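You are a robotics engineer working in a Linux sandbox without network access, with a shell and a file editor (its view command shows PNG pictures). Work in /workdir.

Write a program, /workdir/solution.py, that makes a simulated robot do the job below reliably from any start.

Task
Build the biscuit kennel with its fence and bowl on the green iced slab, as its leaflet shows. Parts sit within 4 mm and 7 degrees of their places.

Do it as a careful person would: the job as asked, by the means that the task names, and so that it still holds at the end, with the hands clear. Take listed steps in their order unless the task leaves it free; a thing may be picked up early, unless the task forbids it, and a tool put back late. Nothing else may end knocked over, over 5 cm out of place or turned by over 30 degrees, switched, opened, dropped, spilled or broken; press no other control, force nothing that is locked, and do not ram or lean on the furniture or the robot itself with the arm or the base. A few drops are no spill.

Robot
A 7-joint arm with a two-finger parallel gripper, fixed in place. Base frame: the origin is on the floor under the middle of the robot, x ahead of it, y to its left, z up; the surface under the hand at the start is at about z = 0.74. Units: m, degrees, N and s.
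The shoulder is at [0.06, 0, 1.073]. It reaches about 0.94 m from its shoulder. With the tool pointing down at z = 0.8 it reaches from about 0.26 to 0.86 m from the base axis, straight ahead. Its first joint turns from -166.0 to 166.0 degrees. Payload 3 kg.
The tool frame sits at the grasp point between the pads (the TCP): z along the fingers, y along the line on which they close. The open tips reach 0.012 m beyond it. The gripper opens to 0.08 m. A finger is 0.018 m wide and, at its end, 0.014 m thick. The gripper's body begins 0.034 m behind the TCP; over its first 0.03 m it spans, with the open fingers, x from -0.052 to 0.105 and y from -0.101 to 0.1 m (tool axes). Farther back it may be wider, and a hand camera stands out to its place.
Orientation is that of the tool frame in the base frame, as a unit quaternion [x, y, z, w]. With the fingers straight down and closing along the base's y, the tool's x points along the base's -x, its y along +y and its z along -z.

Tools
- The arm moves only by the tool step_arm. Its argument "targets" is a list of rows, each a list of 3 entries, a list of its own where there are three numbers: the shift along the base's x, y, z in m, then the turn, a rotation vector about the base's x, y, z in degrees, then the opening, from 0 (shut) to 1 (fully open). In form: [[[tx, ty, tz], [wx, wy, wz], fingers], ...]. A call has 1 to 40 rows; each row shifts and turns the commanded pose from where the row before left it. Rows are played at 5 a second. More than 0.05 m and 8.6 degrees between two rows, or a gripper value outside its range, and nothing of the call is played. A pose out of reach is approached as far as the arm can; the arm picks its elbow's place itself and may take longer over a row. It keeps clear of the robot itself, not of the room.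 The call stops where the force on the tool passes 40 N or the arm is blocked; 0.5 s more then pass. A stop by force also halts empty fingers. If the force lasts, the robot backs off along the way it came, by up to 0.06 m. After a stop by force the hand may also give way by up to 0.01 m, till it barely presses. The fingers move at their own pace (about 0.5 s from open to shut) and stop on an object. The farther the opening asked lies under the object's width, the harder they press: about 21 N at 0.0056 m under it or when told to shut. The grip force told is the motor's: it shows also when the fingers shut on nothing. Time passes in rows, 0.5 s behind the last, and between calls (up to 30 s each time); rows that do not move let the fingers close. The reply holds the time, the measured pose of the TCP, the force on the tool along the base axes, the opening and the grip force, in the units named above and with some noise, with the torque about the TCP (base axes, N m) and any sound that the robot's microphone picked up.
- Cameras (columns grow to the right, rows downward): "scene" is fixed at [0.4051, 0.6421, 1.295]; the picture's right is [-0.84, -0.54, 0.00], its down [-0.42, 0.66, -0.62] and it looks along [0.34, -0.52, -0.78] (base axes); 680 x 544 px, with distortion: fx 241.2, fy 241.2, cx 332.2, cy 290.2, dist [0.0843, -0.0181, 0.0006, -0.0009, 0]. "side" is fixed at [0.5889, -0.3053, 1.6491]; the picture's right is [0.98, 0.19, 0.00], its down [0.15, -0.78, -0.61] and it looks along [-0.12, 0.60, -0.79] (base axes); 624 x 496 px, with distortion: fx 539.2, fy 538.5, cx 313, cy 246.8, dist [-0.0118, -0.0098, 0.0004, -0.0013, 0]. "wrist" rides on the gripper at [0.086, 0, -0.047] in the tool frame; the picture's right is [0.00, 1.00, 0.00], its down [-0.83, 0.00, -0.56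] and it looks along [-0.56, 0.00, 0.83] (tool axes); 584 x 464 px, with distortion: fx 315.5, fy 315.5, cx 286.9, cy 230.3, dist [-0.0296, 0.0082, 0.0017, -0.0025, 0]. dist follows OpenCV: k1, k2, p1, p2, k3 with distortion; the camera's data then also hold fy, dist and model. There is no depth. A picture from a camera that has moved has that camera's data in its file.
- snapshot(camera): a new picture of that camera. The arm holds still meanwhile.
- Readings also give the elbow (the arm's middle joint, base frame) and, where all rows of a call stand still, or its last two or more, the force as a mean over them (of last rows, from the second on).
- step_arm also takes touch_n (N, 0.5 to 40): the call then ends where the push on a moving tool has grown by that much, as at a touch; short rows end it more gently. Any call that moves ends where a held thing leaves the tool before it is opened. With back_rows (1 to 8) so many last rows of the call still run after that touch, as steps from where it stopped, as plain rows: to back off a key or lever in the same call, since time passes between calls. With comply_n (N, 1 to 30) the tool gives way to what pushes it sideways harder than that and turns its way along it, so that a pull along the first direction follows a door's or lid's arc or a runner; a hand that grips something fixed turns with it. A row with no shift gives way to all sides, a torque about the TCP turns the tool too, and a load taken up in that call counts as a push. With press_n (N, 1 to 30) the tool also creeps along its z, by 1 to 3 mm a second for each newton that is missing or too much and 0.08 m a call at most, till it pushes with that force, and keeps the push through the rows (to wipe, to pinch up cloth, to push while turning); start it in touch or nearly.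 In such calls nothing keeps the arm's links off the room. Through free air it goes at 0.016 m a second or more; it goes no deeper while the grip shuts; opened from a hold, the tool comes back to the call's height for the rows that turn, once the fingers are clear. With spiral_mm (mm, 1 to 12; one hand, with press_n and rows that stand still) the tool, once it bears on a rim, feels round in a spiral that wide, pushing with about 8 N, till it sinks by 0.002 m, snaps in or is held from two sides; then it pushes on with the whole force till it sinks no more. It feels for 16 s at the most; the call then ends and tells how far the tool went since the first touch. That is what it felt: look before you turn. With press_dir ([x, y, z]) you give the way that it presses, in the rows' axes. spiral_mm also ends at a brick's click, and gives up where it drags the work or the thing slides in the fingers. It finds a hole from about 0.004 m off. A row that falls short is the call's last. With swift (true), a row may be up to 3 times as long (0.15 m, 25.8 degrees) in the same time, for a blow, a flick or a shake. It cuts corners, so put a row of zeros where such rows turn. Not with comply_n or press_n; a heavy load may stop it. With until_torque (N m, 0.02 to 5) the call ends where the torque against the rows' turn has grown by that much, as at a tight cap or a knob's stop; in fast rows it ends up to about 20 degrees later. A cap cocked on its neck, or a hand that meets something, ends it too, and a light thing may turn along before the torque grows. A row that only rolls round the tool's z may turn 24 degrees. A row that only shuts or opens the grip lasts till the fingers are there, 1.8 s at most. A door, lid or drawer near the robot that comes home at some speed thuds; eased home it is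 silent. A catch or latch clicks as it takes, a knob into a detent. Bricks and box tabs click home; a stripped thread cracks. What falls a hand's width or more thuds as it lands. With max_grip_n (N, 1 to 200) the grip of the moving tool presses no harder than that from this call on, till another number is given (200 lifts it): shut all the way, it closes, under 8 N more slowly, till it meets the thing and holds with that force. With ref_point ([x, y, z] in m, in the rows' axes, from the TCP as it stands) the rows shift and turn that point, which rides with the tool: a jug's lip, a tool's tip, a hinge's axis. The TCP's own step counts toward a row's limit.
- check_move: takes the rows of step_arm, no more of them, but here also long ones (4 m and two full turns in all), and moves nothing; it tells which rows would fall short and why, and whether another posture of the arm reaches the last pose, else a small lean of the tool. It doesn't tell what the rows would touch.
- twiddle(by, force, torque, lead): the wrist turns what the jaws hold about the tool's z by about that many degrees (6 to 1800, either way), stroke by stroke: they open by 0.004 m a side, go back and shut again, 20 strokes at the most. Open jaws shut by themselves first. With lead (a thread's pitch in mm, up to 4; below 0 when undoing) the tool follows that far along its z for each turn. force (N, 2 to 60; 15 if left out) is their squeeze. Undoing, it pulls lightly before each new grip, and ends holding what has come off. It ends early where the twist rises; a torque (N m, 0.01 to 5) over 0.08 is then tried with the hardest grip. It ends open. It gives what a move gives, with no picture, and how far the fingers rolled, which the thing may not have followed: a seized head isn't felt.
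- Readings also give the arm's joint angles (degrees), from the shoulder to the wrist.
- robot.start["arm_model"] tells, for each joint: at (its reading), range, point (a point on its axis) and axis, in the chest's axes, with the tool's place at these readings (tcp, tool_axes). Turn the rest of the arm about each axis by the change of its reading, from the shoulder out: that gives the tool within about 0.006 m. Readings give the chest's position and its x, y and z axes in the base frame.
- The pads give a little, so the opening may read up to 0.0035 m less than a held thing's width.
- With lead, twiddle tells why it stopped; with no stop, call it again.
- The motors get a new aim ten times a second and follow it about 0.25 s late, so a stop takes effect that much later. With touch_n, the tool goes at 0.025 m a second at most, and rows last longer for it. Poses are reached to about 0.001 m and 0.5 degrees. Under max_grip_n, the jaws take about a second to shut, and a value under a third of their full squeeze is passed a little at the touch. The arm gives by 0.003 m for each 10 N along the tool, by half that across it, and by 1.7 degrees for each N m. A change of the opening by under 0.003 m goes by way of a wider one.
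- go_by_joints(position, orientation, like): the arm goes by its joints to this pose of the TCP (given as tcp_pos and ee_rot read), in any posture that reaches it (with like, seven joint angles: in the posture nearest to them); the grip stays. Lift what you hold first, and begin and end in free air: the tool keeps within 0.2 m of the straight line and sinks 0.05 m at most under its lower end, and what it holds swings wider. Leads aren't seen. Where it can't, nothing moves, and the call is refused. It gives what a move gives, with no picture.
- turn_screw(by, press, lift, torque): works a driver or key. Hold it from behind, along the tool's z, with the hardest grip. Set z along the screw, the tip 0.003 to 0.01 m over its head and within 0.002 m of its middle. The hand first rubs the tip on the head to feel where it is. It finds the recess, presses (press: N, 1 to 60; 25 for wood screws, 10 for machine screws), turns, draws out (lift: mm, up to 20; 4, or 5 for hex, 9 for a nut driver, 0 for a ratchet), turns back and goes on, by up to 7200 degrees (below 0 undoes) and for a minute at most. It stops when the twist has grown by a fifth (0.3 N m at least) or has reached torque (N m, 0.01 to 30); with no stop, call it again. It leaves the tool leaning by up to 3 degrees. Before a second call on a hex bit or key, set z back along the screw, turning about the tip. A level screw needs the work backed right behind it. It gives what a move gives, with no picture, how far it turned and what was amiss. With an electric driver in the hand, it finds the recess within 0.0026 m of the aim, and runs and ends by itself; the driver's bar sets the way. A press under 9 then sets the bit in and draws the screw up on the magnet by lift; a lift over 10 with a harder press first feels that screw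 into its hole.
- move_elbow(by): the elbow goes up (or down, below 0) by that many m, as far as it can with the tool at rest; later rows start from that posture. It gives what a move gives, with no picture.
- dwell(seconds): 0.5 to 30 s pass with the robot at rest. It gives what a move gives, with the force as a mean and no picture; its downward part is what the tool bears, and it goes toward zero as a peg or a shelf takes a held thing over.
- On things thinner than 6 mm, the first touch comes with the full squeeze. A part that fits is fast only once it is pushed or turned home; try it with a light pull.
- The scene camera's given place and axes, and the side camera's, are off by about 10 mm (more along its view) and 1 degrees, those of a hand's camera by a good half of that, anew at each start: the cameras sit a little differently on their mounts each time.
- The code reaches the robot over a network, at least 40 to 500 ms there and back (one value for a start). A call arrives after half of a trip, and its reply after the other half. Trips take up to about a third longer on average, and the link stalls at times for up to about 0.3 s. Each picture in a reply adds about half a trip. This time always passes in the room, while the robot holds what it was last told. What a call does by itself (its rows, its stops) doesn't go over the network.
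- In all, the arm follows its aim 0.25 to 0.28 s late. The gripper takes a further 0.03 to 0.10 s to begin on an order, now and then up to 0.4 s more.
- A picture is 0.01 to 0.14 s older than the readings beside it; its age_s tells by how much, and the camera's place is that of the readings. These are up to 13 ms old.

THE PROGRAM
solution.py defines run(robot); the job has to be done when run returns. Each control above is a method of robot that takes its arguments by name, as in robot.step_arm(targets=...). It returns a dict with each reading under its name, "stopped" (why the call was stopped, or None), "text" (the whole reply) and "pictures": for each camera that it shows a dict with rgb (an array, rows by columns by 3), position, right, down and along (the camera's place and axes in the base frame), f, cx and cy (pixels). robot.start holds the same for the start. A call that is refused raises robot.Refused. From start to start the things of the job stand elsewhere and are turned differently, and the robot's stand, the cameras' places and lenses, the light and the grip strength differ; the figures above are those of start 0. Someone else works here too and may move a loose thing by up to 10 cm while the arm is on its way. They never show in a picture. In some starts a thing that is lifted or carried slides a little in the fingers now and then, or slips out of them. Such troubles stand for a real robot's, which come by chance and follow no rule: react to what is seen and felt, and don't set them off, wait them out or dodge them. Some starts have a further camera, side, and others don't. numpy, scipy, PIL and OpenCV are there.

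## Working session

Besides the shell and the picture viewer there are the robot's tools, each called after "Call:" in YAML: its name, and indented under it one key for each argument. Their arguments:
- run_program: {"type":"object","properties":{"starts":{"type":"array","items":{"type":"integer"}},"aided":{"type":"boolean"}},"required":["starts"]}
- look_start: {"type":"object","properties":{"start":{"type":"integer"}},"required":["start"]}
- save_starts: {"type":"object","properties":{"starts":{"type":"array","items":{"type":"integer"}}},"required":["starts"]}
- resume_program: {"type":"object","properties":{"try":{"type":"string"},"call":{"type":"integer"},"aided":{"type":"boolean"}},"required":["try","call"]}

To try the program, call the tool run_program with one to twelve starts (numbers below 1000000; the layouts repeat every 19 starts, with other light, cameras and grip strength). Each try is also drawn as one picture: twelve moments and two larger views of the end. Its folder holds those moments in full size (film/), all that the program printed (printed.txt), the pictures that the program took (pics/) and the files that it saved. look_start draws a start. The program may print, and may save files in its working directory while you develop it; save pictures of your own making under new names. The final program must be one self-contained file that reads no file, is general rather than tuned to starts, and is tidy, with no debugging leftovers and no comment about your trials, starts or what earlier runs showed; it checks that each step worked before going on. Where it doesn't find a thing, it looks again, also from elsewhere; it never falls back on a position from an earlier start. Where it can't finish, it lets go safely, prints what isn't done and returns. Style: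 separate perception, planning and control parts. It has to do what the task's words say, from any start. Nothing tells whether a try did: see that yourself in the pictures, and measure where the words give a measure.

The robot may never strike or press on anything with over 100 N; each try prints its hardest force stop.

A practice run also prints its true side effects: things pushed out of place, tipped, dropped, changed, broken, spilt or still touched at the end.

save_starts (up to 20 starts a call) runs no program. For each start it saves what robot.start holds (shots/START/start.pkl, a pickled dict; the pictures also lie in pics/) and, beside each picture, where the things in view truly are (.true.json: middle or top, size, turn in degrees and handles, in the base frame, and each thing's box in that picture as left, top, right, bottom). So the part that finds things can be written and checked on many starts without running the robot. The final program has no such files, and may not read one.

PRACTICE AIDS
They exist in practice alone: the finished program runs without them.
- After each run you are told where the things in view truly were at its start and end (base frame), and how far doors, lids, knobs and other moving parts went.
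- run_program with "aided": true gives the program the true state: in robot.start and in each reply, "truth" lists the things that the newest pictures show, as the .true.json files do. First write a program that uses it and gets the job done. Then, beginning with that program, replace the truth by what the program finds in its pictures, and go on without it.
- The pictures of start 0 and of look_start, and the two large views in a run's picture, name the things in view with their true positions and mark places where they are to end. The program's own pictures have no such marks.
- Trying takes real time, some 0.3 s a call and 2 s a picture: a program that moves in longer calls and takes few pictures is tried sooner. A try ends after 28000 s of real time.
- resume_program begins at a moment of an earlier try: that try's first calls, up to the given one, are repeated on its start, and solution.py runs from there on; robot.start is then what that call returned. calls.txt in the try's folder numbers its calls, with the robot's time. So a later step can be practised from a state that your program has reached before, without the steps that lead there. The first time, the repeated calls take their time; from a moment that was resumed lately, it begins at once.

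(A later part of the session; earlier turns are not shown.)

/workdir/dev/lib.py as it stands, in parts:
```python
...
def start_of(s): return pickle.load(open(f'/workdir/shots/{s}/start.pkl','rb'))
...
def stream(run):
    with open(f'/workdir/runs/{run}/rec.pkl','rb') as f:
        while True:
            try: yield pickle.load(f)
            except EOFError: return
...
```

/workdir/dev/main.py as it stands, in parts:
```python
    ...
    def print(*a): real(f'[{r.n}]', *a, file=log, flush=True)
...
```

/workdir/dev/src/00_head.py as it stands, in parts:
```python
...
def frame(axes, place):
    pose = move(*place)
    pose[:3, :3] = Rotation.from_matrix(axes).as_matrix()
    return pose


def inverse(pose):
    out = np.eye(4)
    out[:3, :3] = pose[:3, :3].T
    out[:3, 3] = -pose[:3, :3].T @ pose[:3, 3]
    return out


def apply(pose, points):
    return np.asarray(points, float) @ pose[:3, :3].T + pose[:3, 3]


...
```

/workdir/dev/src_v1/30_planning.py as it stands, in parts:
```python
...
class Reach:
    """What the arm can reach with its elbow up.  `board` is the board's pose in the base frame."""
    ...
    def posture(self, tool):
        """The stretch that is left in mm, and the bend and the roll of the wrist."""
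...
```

View /workdir/dev/a.png

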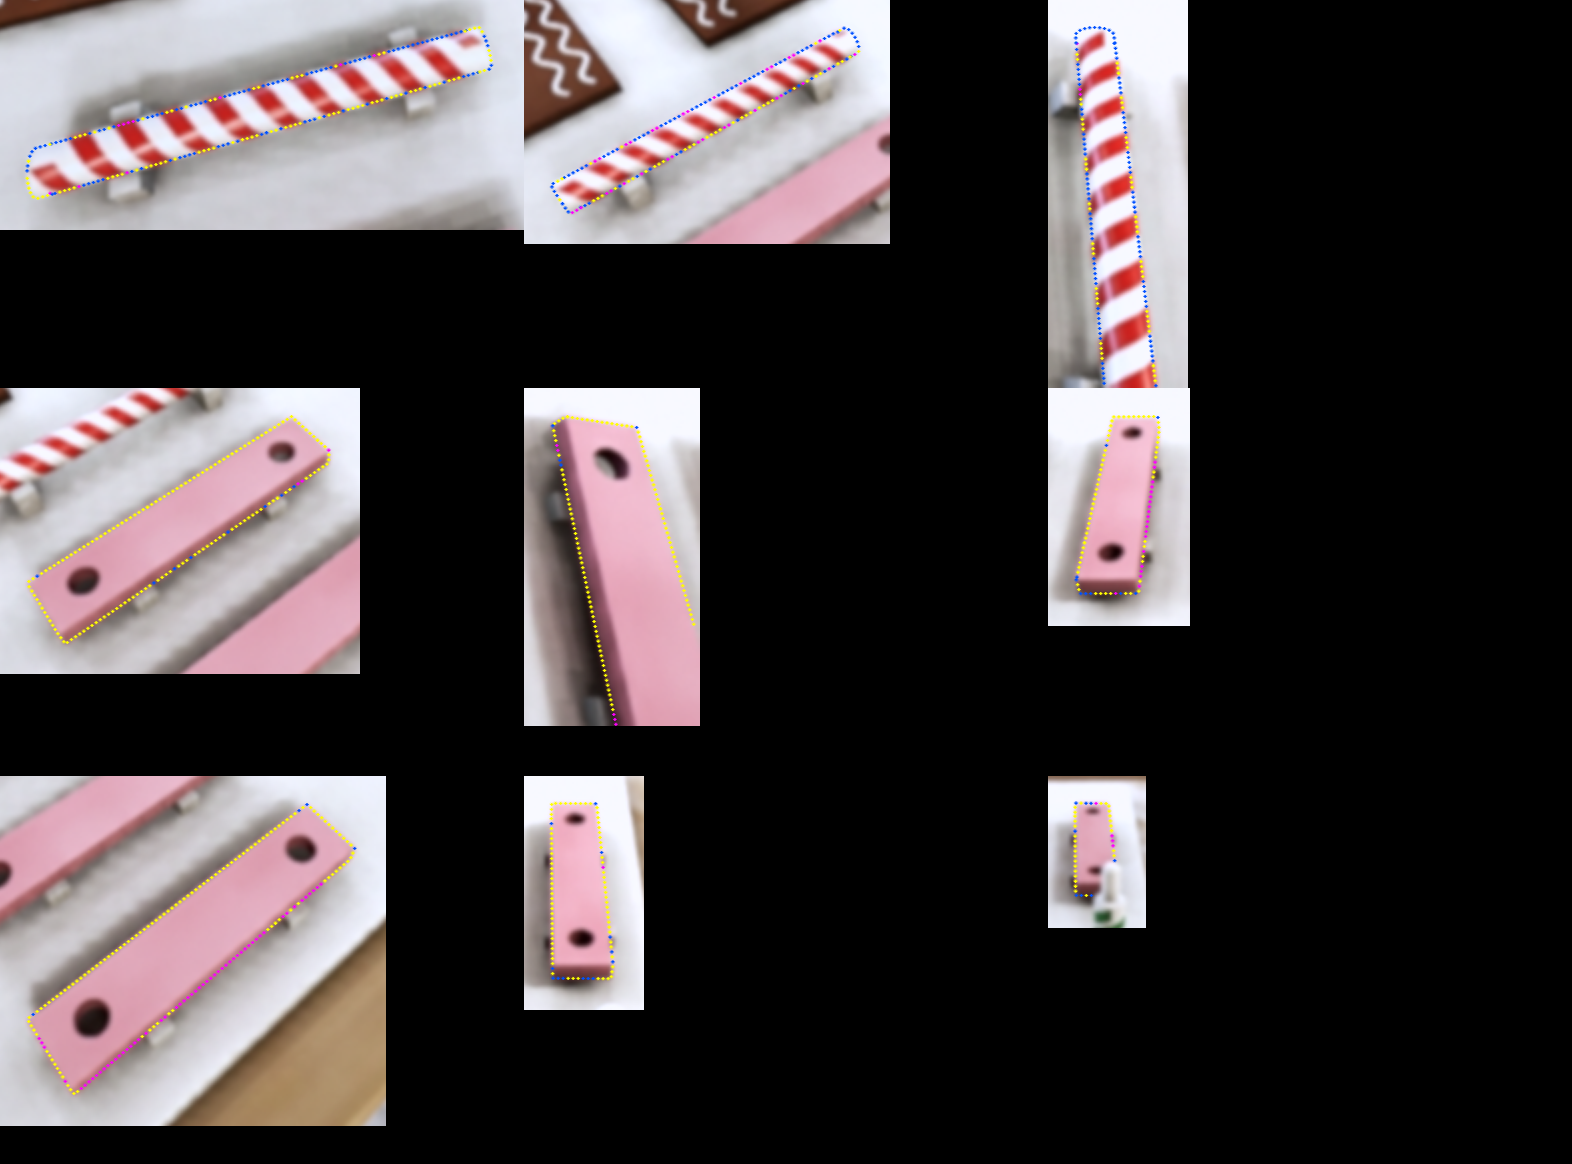

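```bash
cd /workdir/dev; cat e6.py; cat t5.py; for s in 39 40 43 45 46 48 49; do echo $s; grep -h "held" ../runs/010_start$s/log.txt | cut -c1-80 | awk '{printf "%s |", $0}' | sed 's/  */ /g; s/held//g' | cut -c1-900; echo; done; python - <<'E'
from lib import *
for s in (39,45,48):
    J=np.array([e['reply']['joint angles'] for e in stream(f'010_start{s}') if 'joint angles' in e['reply']])
    print(s,J.min(0),J.max(0),J[::40,2])
E
```

```text
np.set_printoptions(suppress=True, precision=1, linewidth=200)
def run(robot):
    b=Builder(robot); arm=b.arm; b.find_slab(); 
    def tr(name,r): return [t for t in r['truth'] if name in t['name']]
    r=robot.start
    v=b.look_at((0,-100),90,0,200); r=robot.snapshot(camera='wrist')
    B=tr('board',r)[0]; b.reach.board=move(B['centre'][0]*1000,B['centre'][1]*1000,749.1)@turn(z=B['yaw'])
    def pic(tag):
        r=robot.snapshot(camera='wrist'); print(tag,[(t['name'][-5:],apply(inverse(b.reach.board),np.array(t['centre'])*1000),t['yaw'],t['tilt']) for t in r.get('truth',[]) if 'board' in t['name'] or 'bowl' in t['name']]); return r
    p=apply(inverse(b.reach.board),np.array(tr('bowl',pic('a'))[0]['centre'])*1000)
    mode=round(robot.start['pictures']['wrist']['f']*10)%2
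    tool=pointing(p+(0,0,12),180,8); arm.grip=46; b.travel(move(z=60)@tool); arm.settle(move(z=25)@tool); print(arm.creep(tool,3,4)); arm.set_fingers(0); print(arm.opening); pic('grip')
    def rep(tag): print(tag,arm.pose[:3,3]-tool[:3,3],arm.force,round(arm.opening,1))
    rep(arm.creep(move(z=15)@arm.aim,2,touch=5)); pic('touch')
    for k in range(12):
        s=(1,-1,-1,1)[k%4]; a=arm.aim
        arm.creep(move(*a[:3,3])@move(z=1)@turn(z=20*s)@move(*-a[:3,3])@a,1); rep('twist')
        if k%4==3: pic('tw')
    rep(arm.creep(move(z=15)@arm.aim,2,touch=5)); pic('end')
from lib import *
for s in map(int,sys.argv[1:]):
    R=Reach(start_of(s)); R.board=board_of(s); P=Planner(R); loose=layout(s); placed=[]; print('---',s,R.shoulder)
    for seat in leaflet():
        t0=time.time(); c=[t for t in loose if t.kind is seat.kind]
        if not c: print('  none',seat.name); continue
        t=c[0]; loose.remove(t)
        pl=P.transfer(t,[move(z=4*(seat.kind is STICK))@seat.pose],loose+placed)
        if pl is None: print('  NO PLAN',seat.name,t.pose[:3,3])
        else:
            a=t.pose@pl.pick; b=pl.place@pl.hold
            f=lambda T,ob,op:f"h {split_turn(T)[0]:4.0f} lean {length(split_turn(T)[1]):2.0f} post {np.round(R.posture(T))} gaps {np.round(ob.gaps(T,op),1)}"
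            print(f"  {seat.name:11s} {pl.cost:4.1f} {t.pose[:2,3].round()} z {pl.hold[2,3]:.0f} {f(a,Obstacles(loose+placed+[t]),pl.opening)} | {f(b,Obstacles(loose+placed),t.kind.width+9)} {time.time()-t0:.1f}s")
        placed.append(Thing(seat.kind,seat.pose))
39
[94]  [-1. 0.6 0.6 -0.1 -0.7 0.1] 0.93 |[116]  [-0.2 -0.5 0.7 -0.1 -0.1 0. ] 0.99 |[136]  [-0.4 -0.2 0.1 0.2 -0.3 0.2] 1.04 |[158]  [0.2 0.6 0.4 0.2 0.2 0.1] 1.08 |[180]  [-0.1 0.4 -0.5 -0.1 -0. 0.8] 0.59 |[200]  [-0.3 -0.5 -0.1 0.2 -0.1 0.1] 0.82 |[219]  [ 2. 0.2 0.1 -0. 0. 0.2] 1.41 |[239]  [-0.2 0.6 -0.8 0. -0.5 0. ] 0.32 |[261]  [ 0.1 0.4 -0. -0.2 0.1 0. ] 0.79 |[283]  [ 0.2 -0.6 0.2 0.4 0.1 0. ] 0.72 |[306]  [ 0.1 0. 0.1 0.2 0.1 -0. ] 0.87 |[331]  [ 0.1 -0.2 0.2 0.2 0.1 -0. ] 1.18 |[352]  [-0.1 -0.2 -0.2 0. -0.2 0.3] 0.79 |[372]  [ 0. 0.2 -0.1 -0. 0. 0.1] 0.78 |

40
[59]  [ 0. 0.6 0.3 0. -0. -0. ] 1.04 |[80]  [-0.1 0.2 -0.1 -0.1 -0.1 -0.1] 1.09 |[101]  [-0. 0.1 0.3 -0.2 0.1 0.1] 1.0 |[121]  [-0.1 0.3 0.6 0. -0. -0. ] 1.03 |[144]  [-0.5 -0.2 1.5 0. -0.3 0.1] 0.6 |[166]  [ 0.1 -0.1 0.5 0.2 0. -0.1] 0.97 |[190]  [ 0.2 -0.1 -0.5 0. 0.3 -0.1] 1.47 |[209]  [-0. 0.3 1.4 -0.1 -0.3 0. ] 0.78 |[233]  [ 0.1 -0.3 -0.3 0.1 0.1 -0. ] 0.63 |[254]  [ 0.3 0.1 0.5 0.2 0.4 -0. ] 0.57 |[278]  [ 0.2 0.4 0.5 -0.1 0.2 0. ] 0.86 |[282]  [ 0.1 0. 0.2 -0.1 0.1 0. ] 0.69 |[304]  [ 0.4 0.1 0.5 -0.1 0.5 0. ] 0.91 |[326]  [-0.1 -0.6 -0.6 0. -0.3 0.3] 0.78 |[350]  [-0.6 -0.2 1.4 -0.1 -0.4 -0.1] 1.1 |

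43
[60]  [ 0.7 0.2 0.1 -0.2 0.4 0.3] 0.9 |[79]  [-0.4 0.5 0.1 0.1 -0.2 0.2] 1.12 |[103]  [ 0.1 -0.5 0.8 -0.1 0. 0.1] 1.08 |[129]  [-0.2 -0.5 0.7 -0.1 -0.1 -0.1] 1.17 |[152]  [-0.4 -0.5 0.4 -0.3 -0.2 0.1] 0.56 |[174]  [-0.3 1.1 0.7 -0.5 -0.9 0.2] 0.52 |[197]  [-0.3 0.2 -0.8 -0. 0.8 0.3] 1.51 |[217]  [-0.1 0.3 -0.6 -0.1 -0.1 0. ] 0.3 |[238]  [ 0.2 0.8 -0.3 -0.3 0.3 0.1] 1.01 |[259]  [ 0.2 0.1 0.5 0.2 0.3 -0. ] 0.78 |[282] post 3: stopped in row 20: the  thing left the tool; the commanded pos |[303]  [ 0.1 -0.1 0.4 -0.1 0.1 -0. ] 0.94 |[326]  [ 0.2 0. 0.2 -0.1 0.2 0. ] 0.95 |[348]  [-0.1 0.7 1.5 -0. -0.4 0.1] 0.5 |[370] front rail: stopped in row 25: the  thing left the tool; the commanded |

45
[59]  [ 0.4 0.2 -0.1 -0.1 0.3 0.1] 1.1 |[80]  [ 0.3 -0.5 0.3 -0.1 0.2 -0. ] 1.12 |[102]  [-0.2 -0.5 0.9 -0.2 -0.2 -0. ] 1.09 |[126]  [-0.1 -0.9 0.7 -0. -0. 0.2] 1.09 |[150]  [ 0. 0.9 0.6 -0.3 -0.5 -0.1] 0.82 |[172]  [-0.4 0.6 0.3 -0.4 -0.6 -0. ] 0.46 |[194]  [ 0.7 0.7 -1. -0.1 0.6 -0. ] 1.46 |[238]  [ 0.1 -0.1 0.1 0. 0.1 -0. ] 0.54 |[263]  [ 0.1 0.6 -0.2 -0.1 0.1 0. ] 0.94 |[287]  [ 0.3 0. -0.2 0.1 0.3 -0. ] 1.09 |[313]  [ 0.3 1. 0.1 -0.1 0.4 0. ] 1.19 |[337]  [ 0.1 -0.3 0.4 0.1 0. -0. ] 1.05 |[360]  [-0.2 0.3 1.3 -0. -1.4 0.1] 0.75 |[381]  [-0.1 -0.4 0.5 0. -0.8 -0.3] 0.57 |

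46
[59]  [ 1.1 0.8 -0.2 -0.1 0.7 0.2] 0.91 |[83]  [ 0.1 0.6 0.5 0.1 0. -0.2] 1.08 |[103]  [ 0. 0.1 0.4 -0.3 -0. 0. ] 1.08 |[127]  [ 0.2 0.6 0.1 0. 0.2 -0.1] 1.12 |[148]  [-0.3 -0.4 0.2 0.1 -1.3 0.9] 0.58 |[171]  [-0.4 -1.1 -0.6 0.3 -0.4 0.1] 0.78 |[193]  [ 2.4 0.2 -0.5 -0. 0.7 0. ] 1.19 |[215]  [ 0.4 0.4 2.3 -0.1 0.5 0. ] 0.91 |[237]  [ 0.2 0.1 -0.4 0.3 0.2 -0.1] 0.87 |[268]  [0.2 0.5 0.3 0.2 0.2 0. ] 1.37 |[294]  [ 0.1 -0.1 0.1 0. 0.1 -0. ] 0.59 |

48
[62]  [-0.2 -0.3 -0.3 0.4 -0.1 0.1] 0.98 |[83]  [-0.3 0.1 0.2 -0. -0.2 -0.1] 0.93 |[105]  [0.1 0.4 0.3 0.2 0. 0.3] 0.66 |[127]  [ 0.2 0.5 0.3 -0.1 0.2 0. ] 1.18 |[147]  [-0.1 -0.8 0.3 0.1 0.1 -0.2] 0.57 |[169]  [-0.2 0.1 0.2 -0. -0.5 -0.5] 0.63 |[193]  [-0.1 0.3 -0.5 -0. 0.6 0.1] 1.6 |[212]  [-0.2 0.9 -1.2 -0.1 -0.3 0. ] 0.21 |[233]  [ 0.1 0.3 0.6 -0.3 0.1 0.1] 0.75 |[256]  [ 0.2 1.1 -0.4 -0.1 0.2 -0. ] 0.7 |[283]  [ 0.5 0.1 0.2 0. 0.7 -0. ] 1.04 |[308]  [ 0.1 -0.4 -0.3 -0.1 0.2 -0.1] 1.06 |[330]  [-0.1 0.9 0.8 -0.1 -0.7 -0.1] 0.73 |[334]  [-0.1 0. -0. 0. -0.6 -0. ] 0.73 |[362]  [ 0.1 0.8 1.1 -0. -1. 0.1] 1.17 |

49
[59]  [ 0.3 0.1 0.3 -0. 0.2 0. ] 1.03 |[81]  [-0.8 0. 0.4 0. -0.5 -0. ] 1.1 |[104]  [ 0. -0.3 0.7 0.1 0.1 -0.3] 0.93 |[127]  [-0.3 0.9 0.8 0.1 -0.3 0.1] 0.97 |[176]  [-0.2 0.5 1.5 0. 0. -1.3] 0.4 |[200]  [-0.4 -0.9 -0.1 0.2 0. 0. ] 0.84 |[224]  [-0.2 0. -0.6 -0. 0.4 -0.2] 1.35 |

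39 [  22.7  -11.8  -99.1   48.3  -15.4   18.2 -199.9] [164.   79.2   0.7 154.5  69.6  81.9  80.7] [  0.7 -59.7 -45.3 -74.  -28.1 -33.7 -47.1]
45 [ -23.8  -28.7  -83.    41.2  -26.6    5.3 -183.1] [139.5  84.1  46.  155.6  44.2  76.4  80.8] [  0.  -36.8 -31.9  30.1  -0.2  -2.   13.9 -16.8]
48 [ -17.4  -16.3  -12.4   34.7  -42.5   17.2 -165.3] [ 66.8  78.   53.2 138.1  12.   88.7 109. ] [ -1.4  -3.4  31.1  25.9  38.4  19.6 -11.5]
```

```bash
cd /workdir/dev; python - <<'E'
from lib import *
for s in (39,45):
    R=Reach(start_of(s%19)); out=[]
    for e in stream(f'010_start{s}'):
        r=e['reply']
        if 'elbow' in r and 'board' in e and e['n']%12==0:
            R.board=e['board']; T=inverse(e['board'])@frame(Rotation.from_quat(r['ee_rot']).as_matrix(),np.array(r['tcp_pos'])*1000)
            print(e['n'],e['tag'][-3:-1],T[:3,3].round(),'elbow',apply(inverse(e['board']),np.array(r['elbow'])*1000).round(),np.round(r['joint angles']),np.round(R.posture(T)))
    print(R.shoulder)
    break
print(start_of(0)['arm_model'])
E
```

```text
84 ['pick', 'examine'] [-269.   65.  181.] elbow [-317. -379.  547.] [ 103.   37.  -54.  106.   36.   56. -102.] [171.  48. -80.]
96 ['settle', 'creep'] [-50. 100. 114.] elbow [-244. -293.  491.] [  77.   48.  -49.   98.   43.   55. -123.] [141.  45. -99.]
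120 ['let_go', 'set_fingers'] [-50.  20.  99.] elbow [-255. -330.  535.] [  83.   39.  -50.  117.   43.   45. -129.] [ 220.   35. -101.]
132 ['pick', 'creep'] [-270.  -35.   51.] elbow [-333. -388.  536.] [ 106.   38.  -45.  126.   48.   35. -110.] [268.  24. -77.]
156 ['pick', 'creep'] [-271. -111.   71.] elbow [-330. -447.  579.] [ 122.   29.  -56.  141.   50.   32. -111.] [344.  21. -75.]
192 ['pick', 'examine'] [320.  79.  66.] elbow [ -30. -259.  361.] [ 34.  74. -51.  58.  61.  64. -59.] [ 32.  51. -39.]
204 ['let_go', 'creep'] [  6.  55. 141.] elbow [-160. -294.  517.] [ 59.  43. -46. 100.  67.  78. -58.] [157.  56. -22.]
216 ['pick', 'set_fingers'] [273. -25.  23.] elbow [-117. -239.  389.] [ 51.  70. -58.  89.  67.  61.  19.] [116.  39.  52.]
228 ['pick', 'travel'] [  12. -183.  116.] elbow [-141. -453.  634.] [  82.    6.  -59.  149.    8.   36. -194.] [ 369.   35. -188.]
240 ['settle', 'creep'] [65. 73. 58.] elbow [-130. -275.  485.] [  48.   47.  -28.   94.   37.   51. -133.] [ 126.   45. -112.]
252 ['pick', 'examine'] [-87. -82.  81.] elbow [-278. -393.  577.] [100.  29. -54. 142.  48.  22.   5.] [346.  14.  40.]
264 ['lower', 'creep'] [ 33. -14.  61.] elbow [-166. -322.  551.] [ 58.  33. -31. 122.  46.  30. -83.] [247.  22. -52.]
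288 ['let_go', 'creep'] [113. -14.  85.] elbow [-135. -315.  540.] [ 51.  35. -33. 113.  30.  40. -75.] [199.  36. -56.]
300 ['settle', 'creep'] [  85. -189.   57.] elbow [-140. -379.  594.] [ 57.  21. -39. 146.  37.  22. -45.] [362.  17. -18.]
312 ['let_go', 'creep'] [112.  34.  84.] elbow [-121. -300.  521.] [ 46.  40. -27. 104.  26.  43. -85.] [158.  40. -69.]
324 ['settle', 'creep'] [-203.   -5.   66.] elbow [-223. -351.  569.] [ 70.  28. -19. 125.  17.  30. -66.] [250.  28. -54.]
336 ['fill', 'examine'] [112. 115.  99.] elbow [-129. -262.  462.] [ 49.  53. -34.  81.  33.  56.  -8.] [84. 51.  8.]
348 ['pick', 'creep'] [270. -80.  18.] elbow [ -85. -271.  459.] [ 42.  54. -41. 102.  49.  44.  20.] [159.  33.  49.]
[-155.58 -557.44  323.73]
{'at': [47.67, -18.53, 0.03, 136.95, 0.01, 61.58, 47.7], 'range': [[-164.0, 164.0], [-99.0, 99.0], [-164.0, 164.0], [6.0, 174.0], [-164.0, 164.0], [-33.0, 179.0], [-209.0, 119.0]], 'point': [[0.06, 0.0, 0.0], [0.06, 0.0, 0.0], [-0.0076, -0.0743, 0.2996], [0.045, -0.0164, 0.3258], [0.2987, 0.2624, 0.2156], [0.2987, 0.2624, 0.2156], [0.358, 0.3275, 0.1086]], 'axis': [[0.0, 0.0, 1.0], [-0.7393, 0.6734, 0.0], [-0.214, -0.235, 0.9481], [-0.7397, 0.673, -0.0002], [0.5919, 0.6505, -0.4759], [-0.7396, 0.673, -0.0001], [0.0001, 0.0, -1.0]], 'slides': [False, False, False, False, False, False, False], 'tcp': [0.358, 0.3275, 0.0086], 'tool_axes': [[-1.0, 0.0, -0.0001], [-0.0001, 1.0, 0.0], [0.0001, 0.0, -1.0]]}
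```

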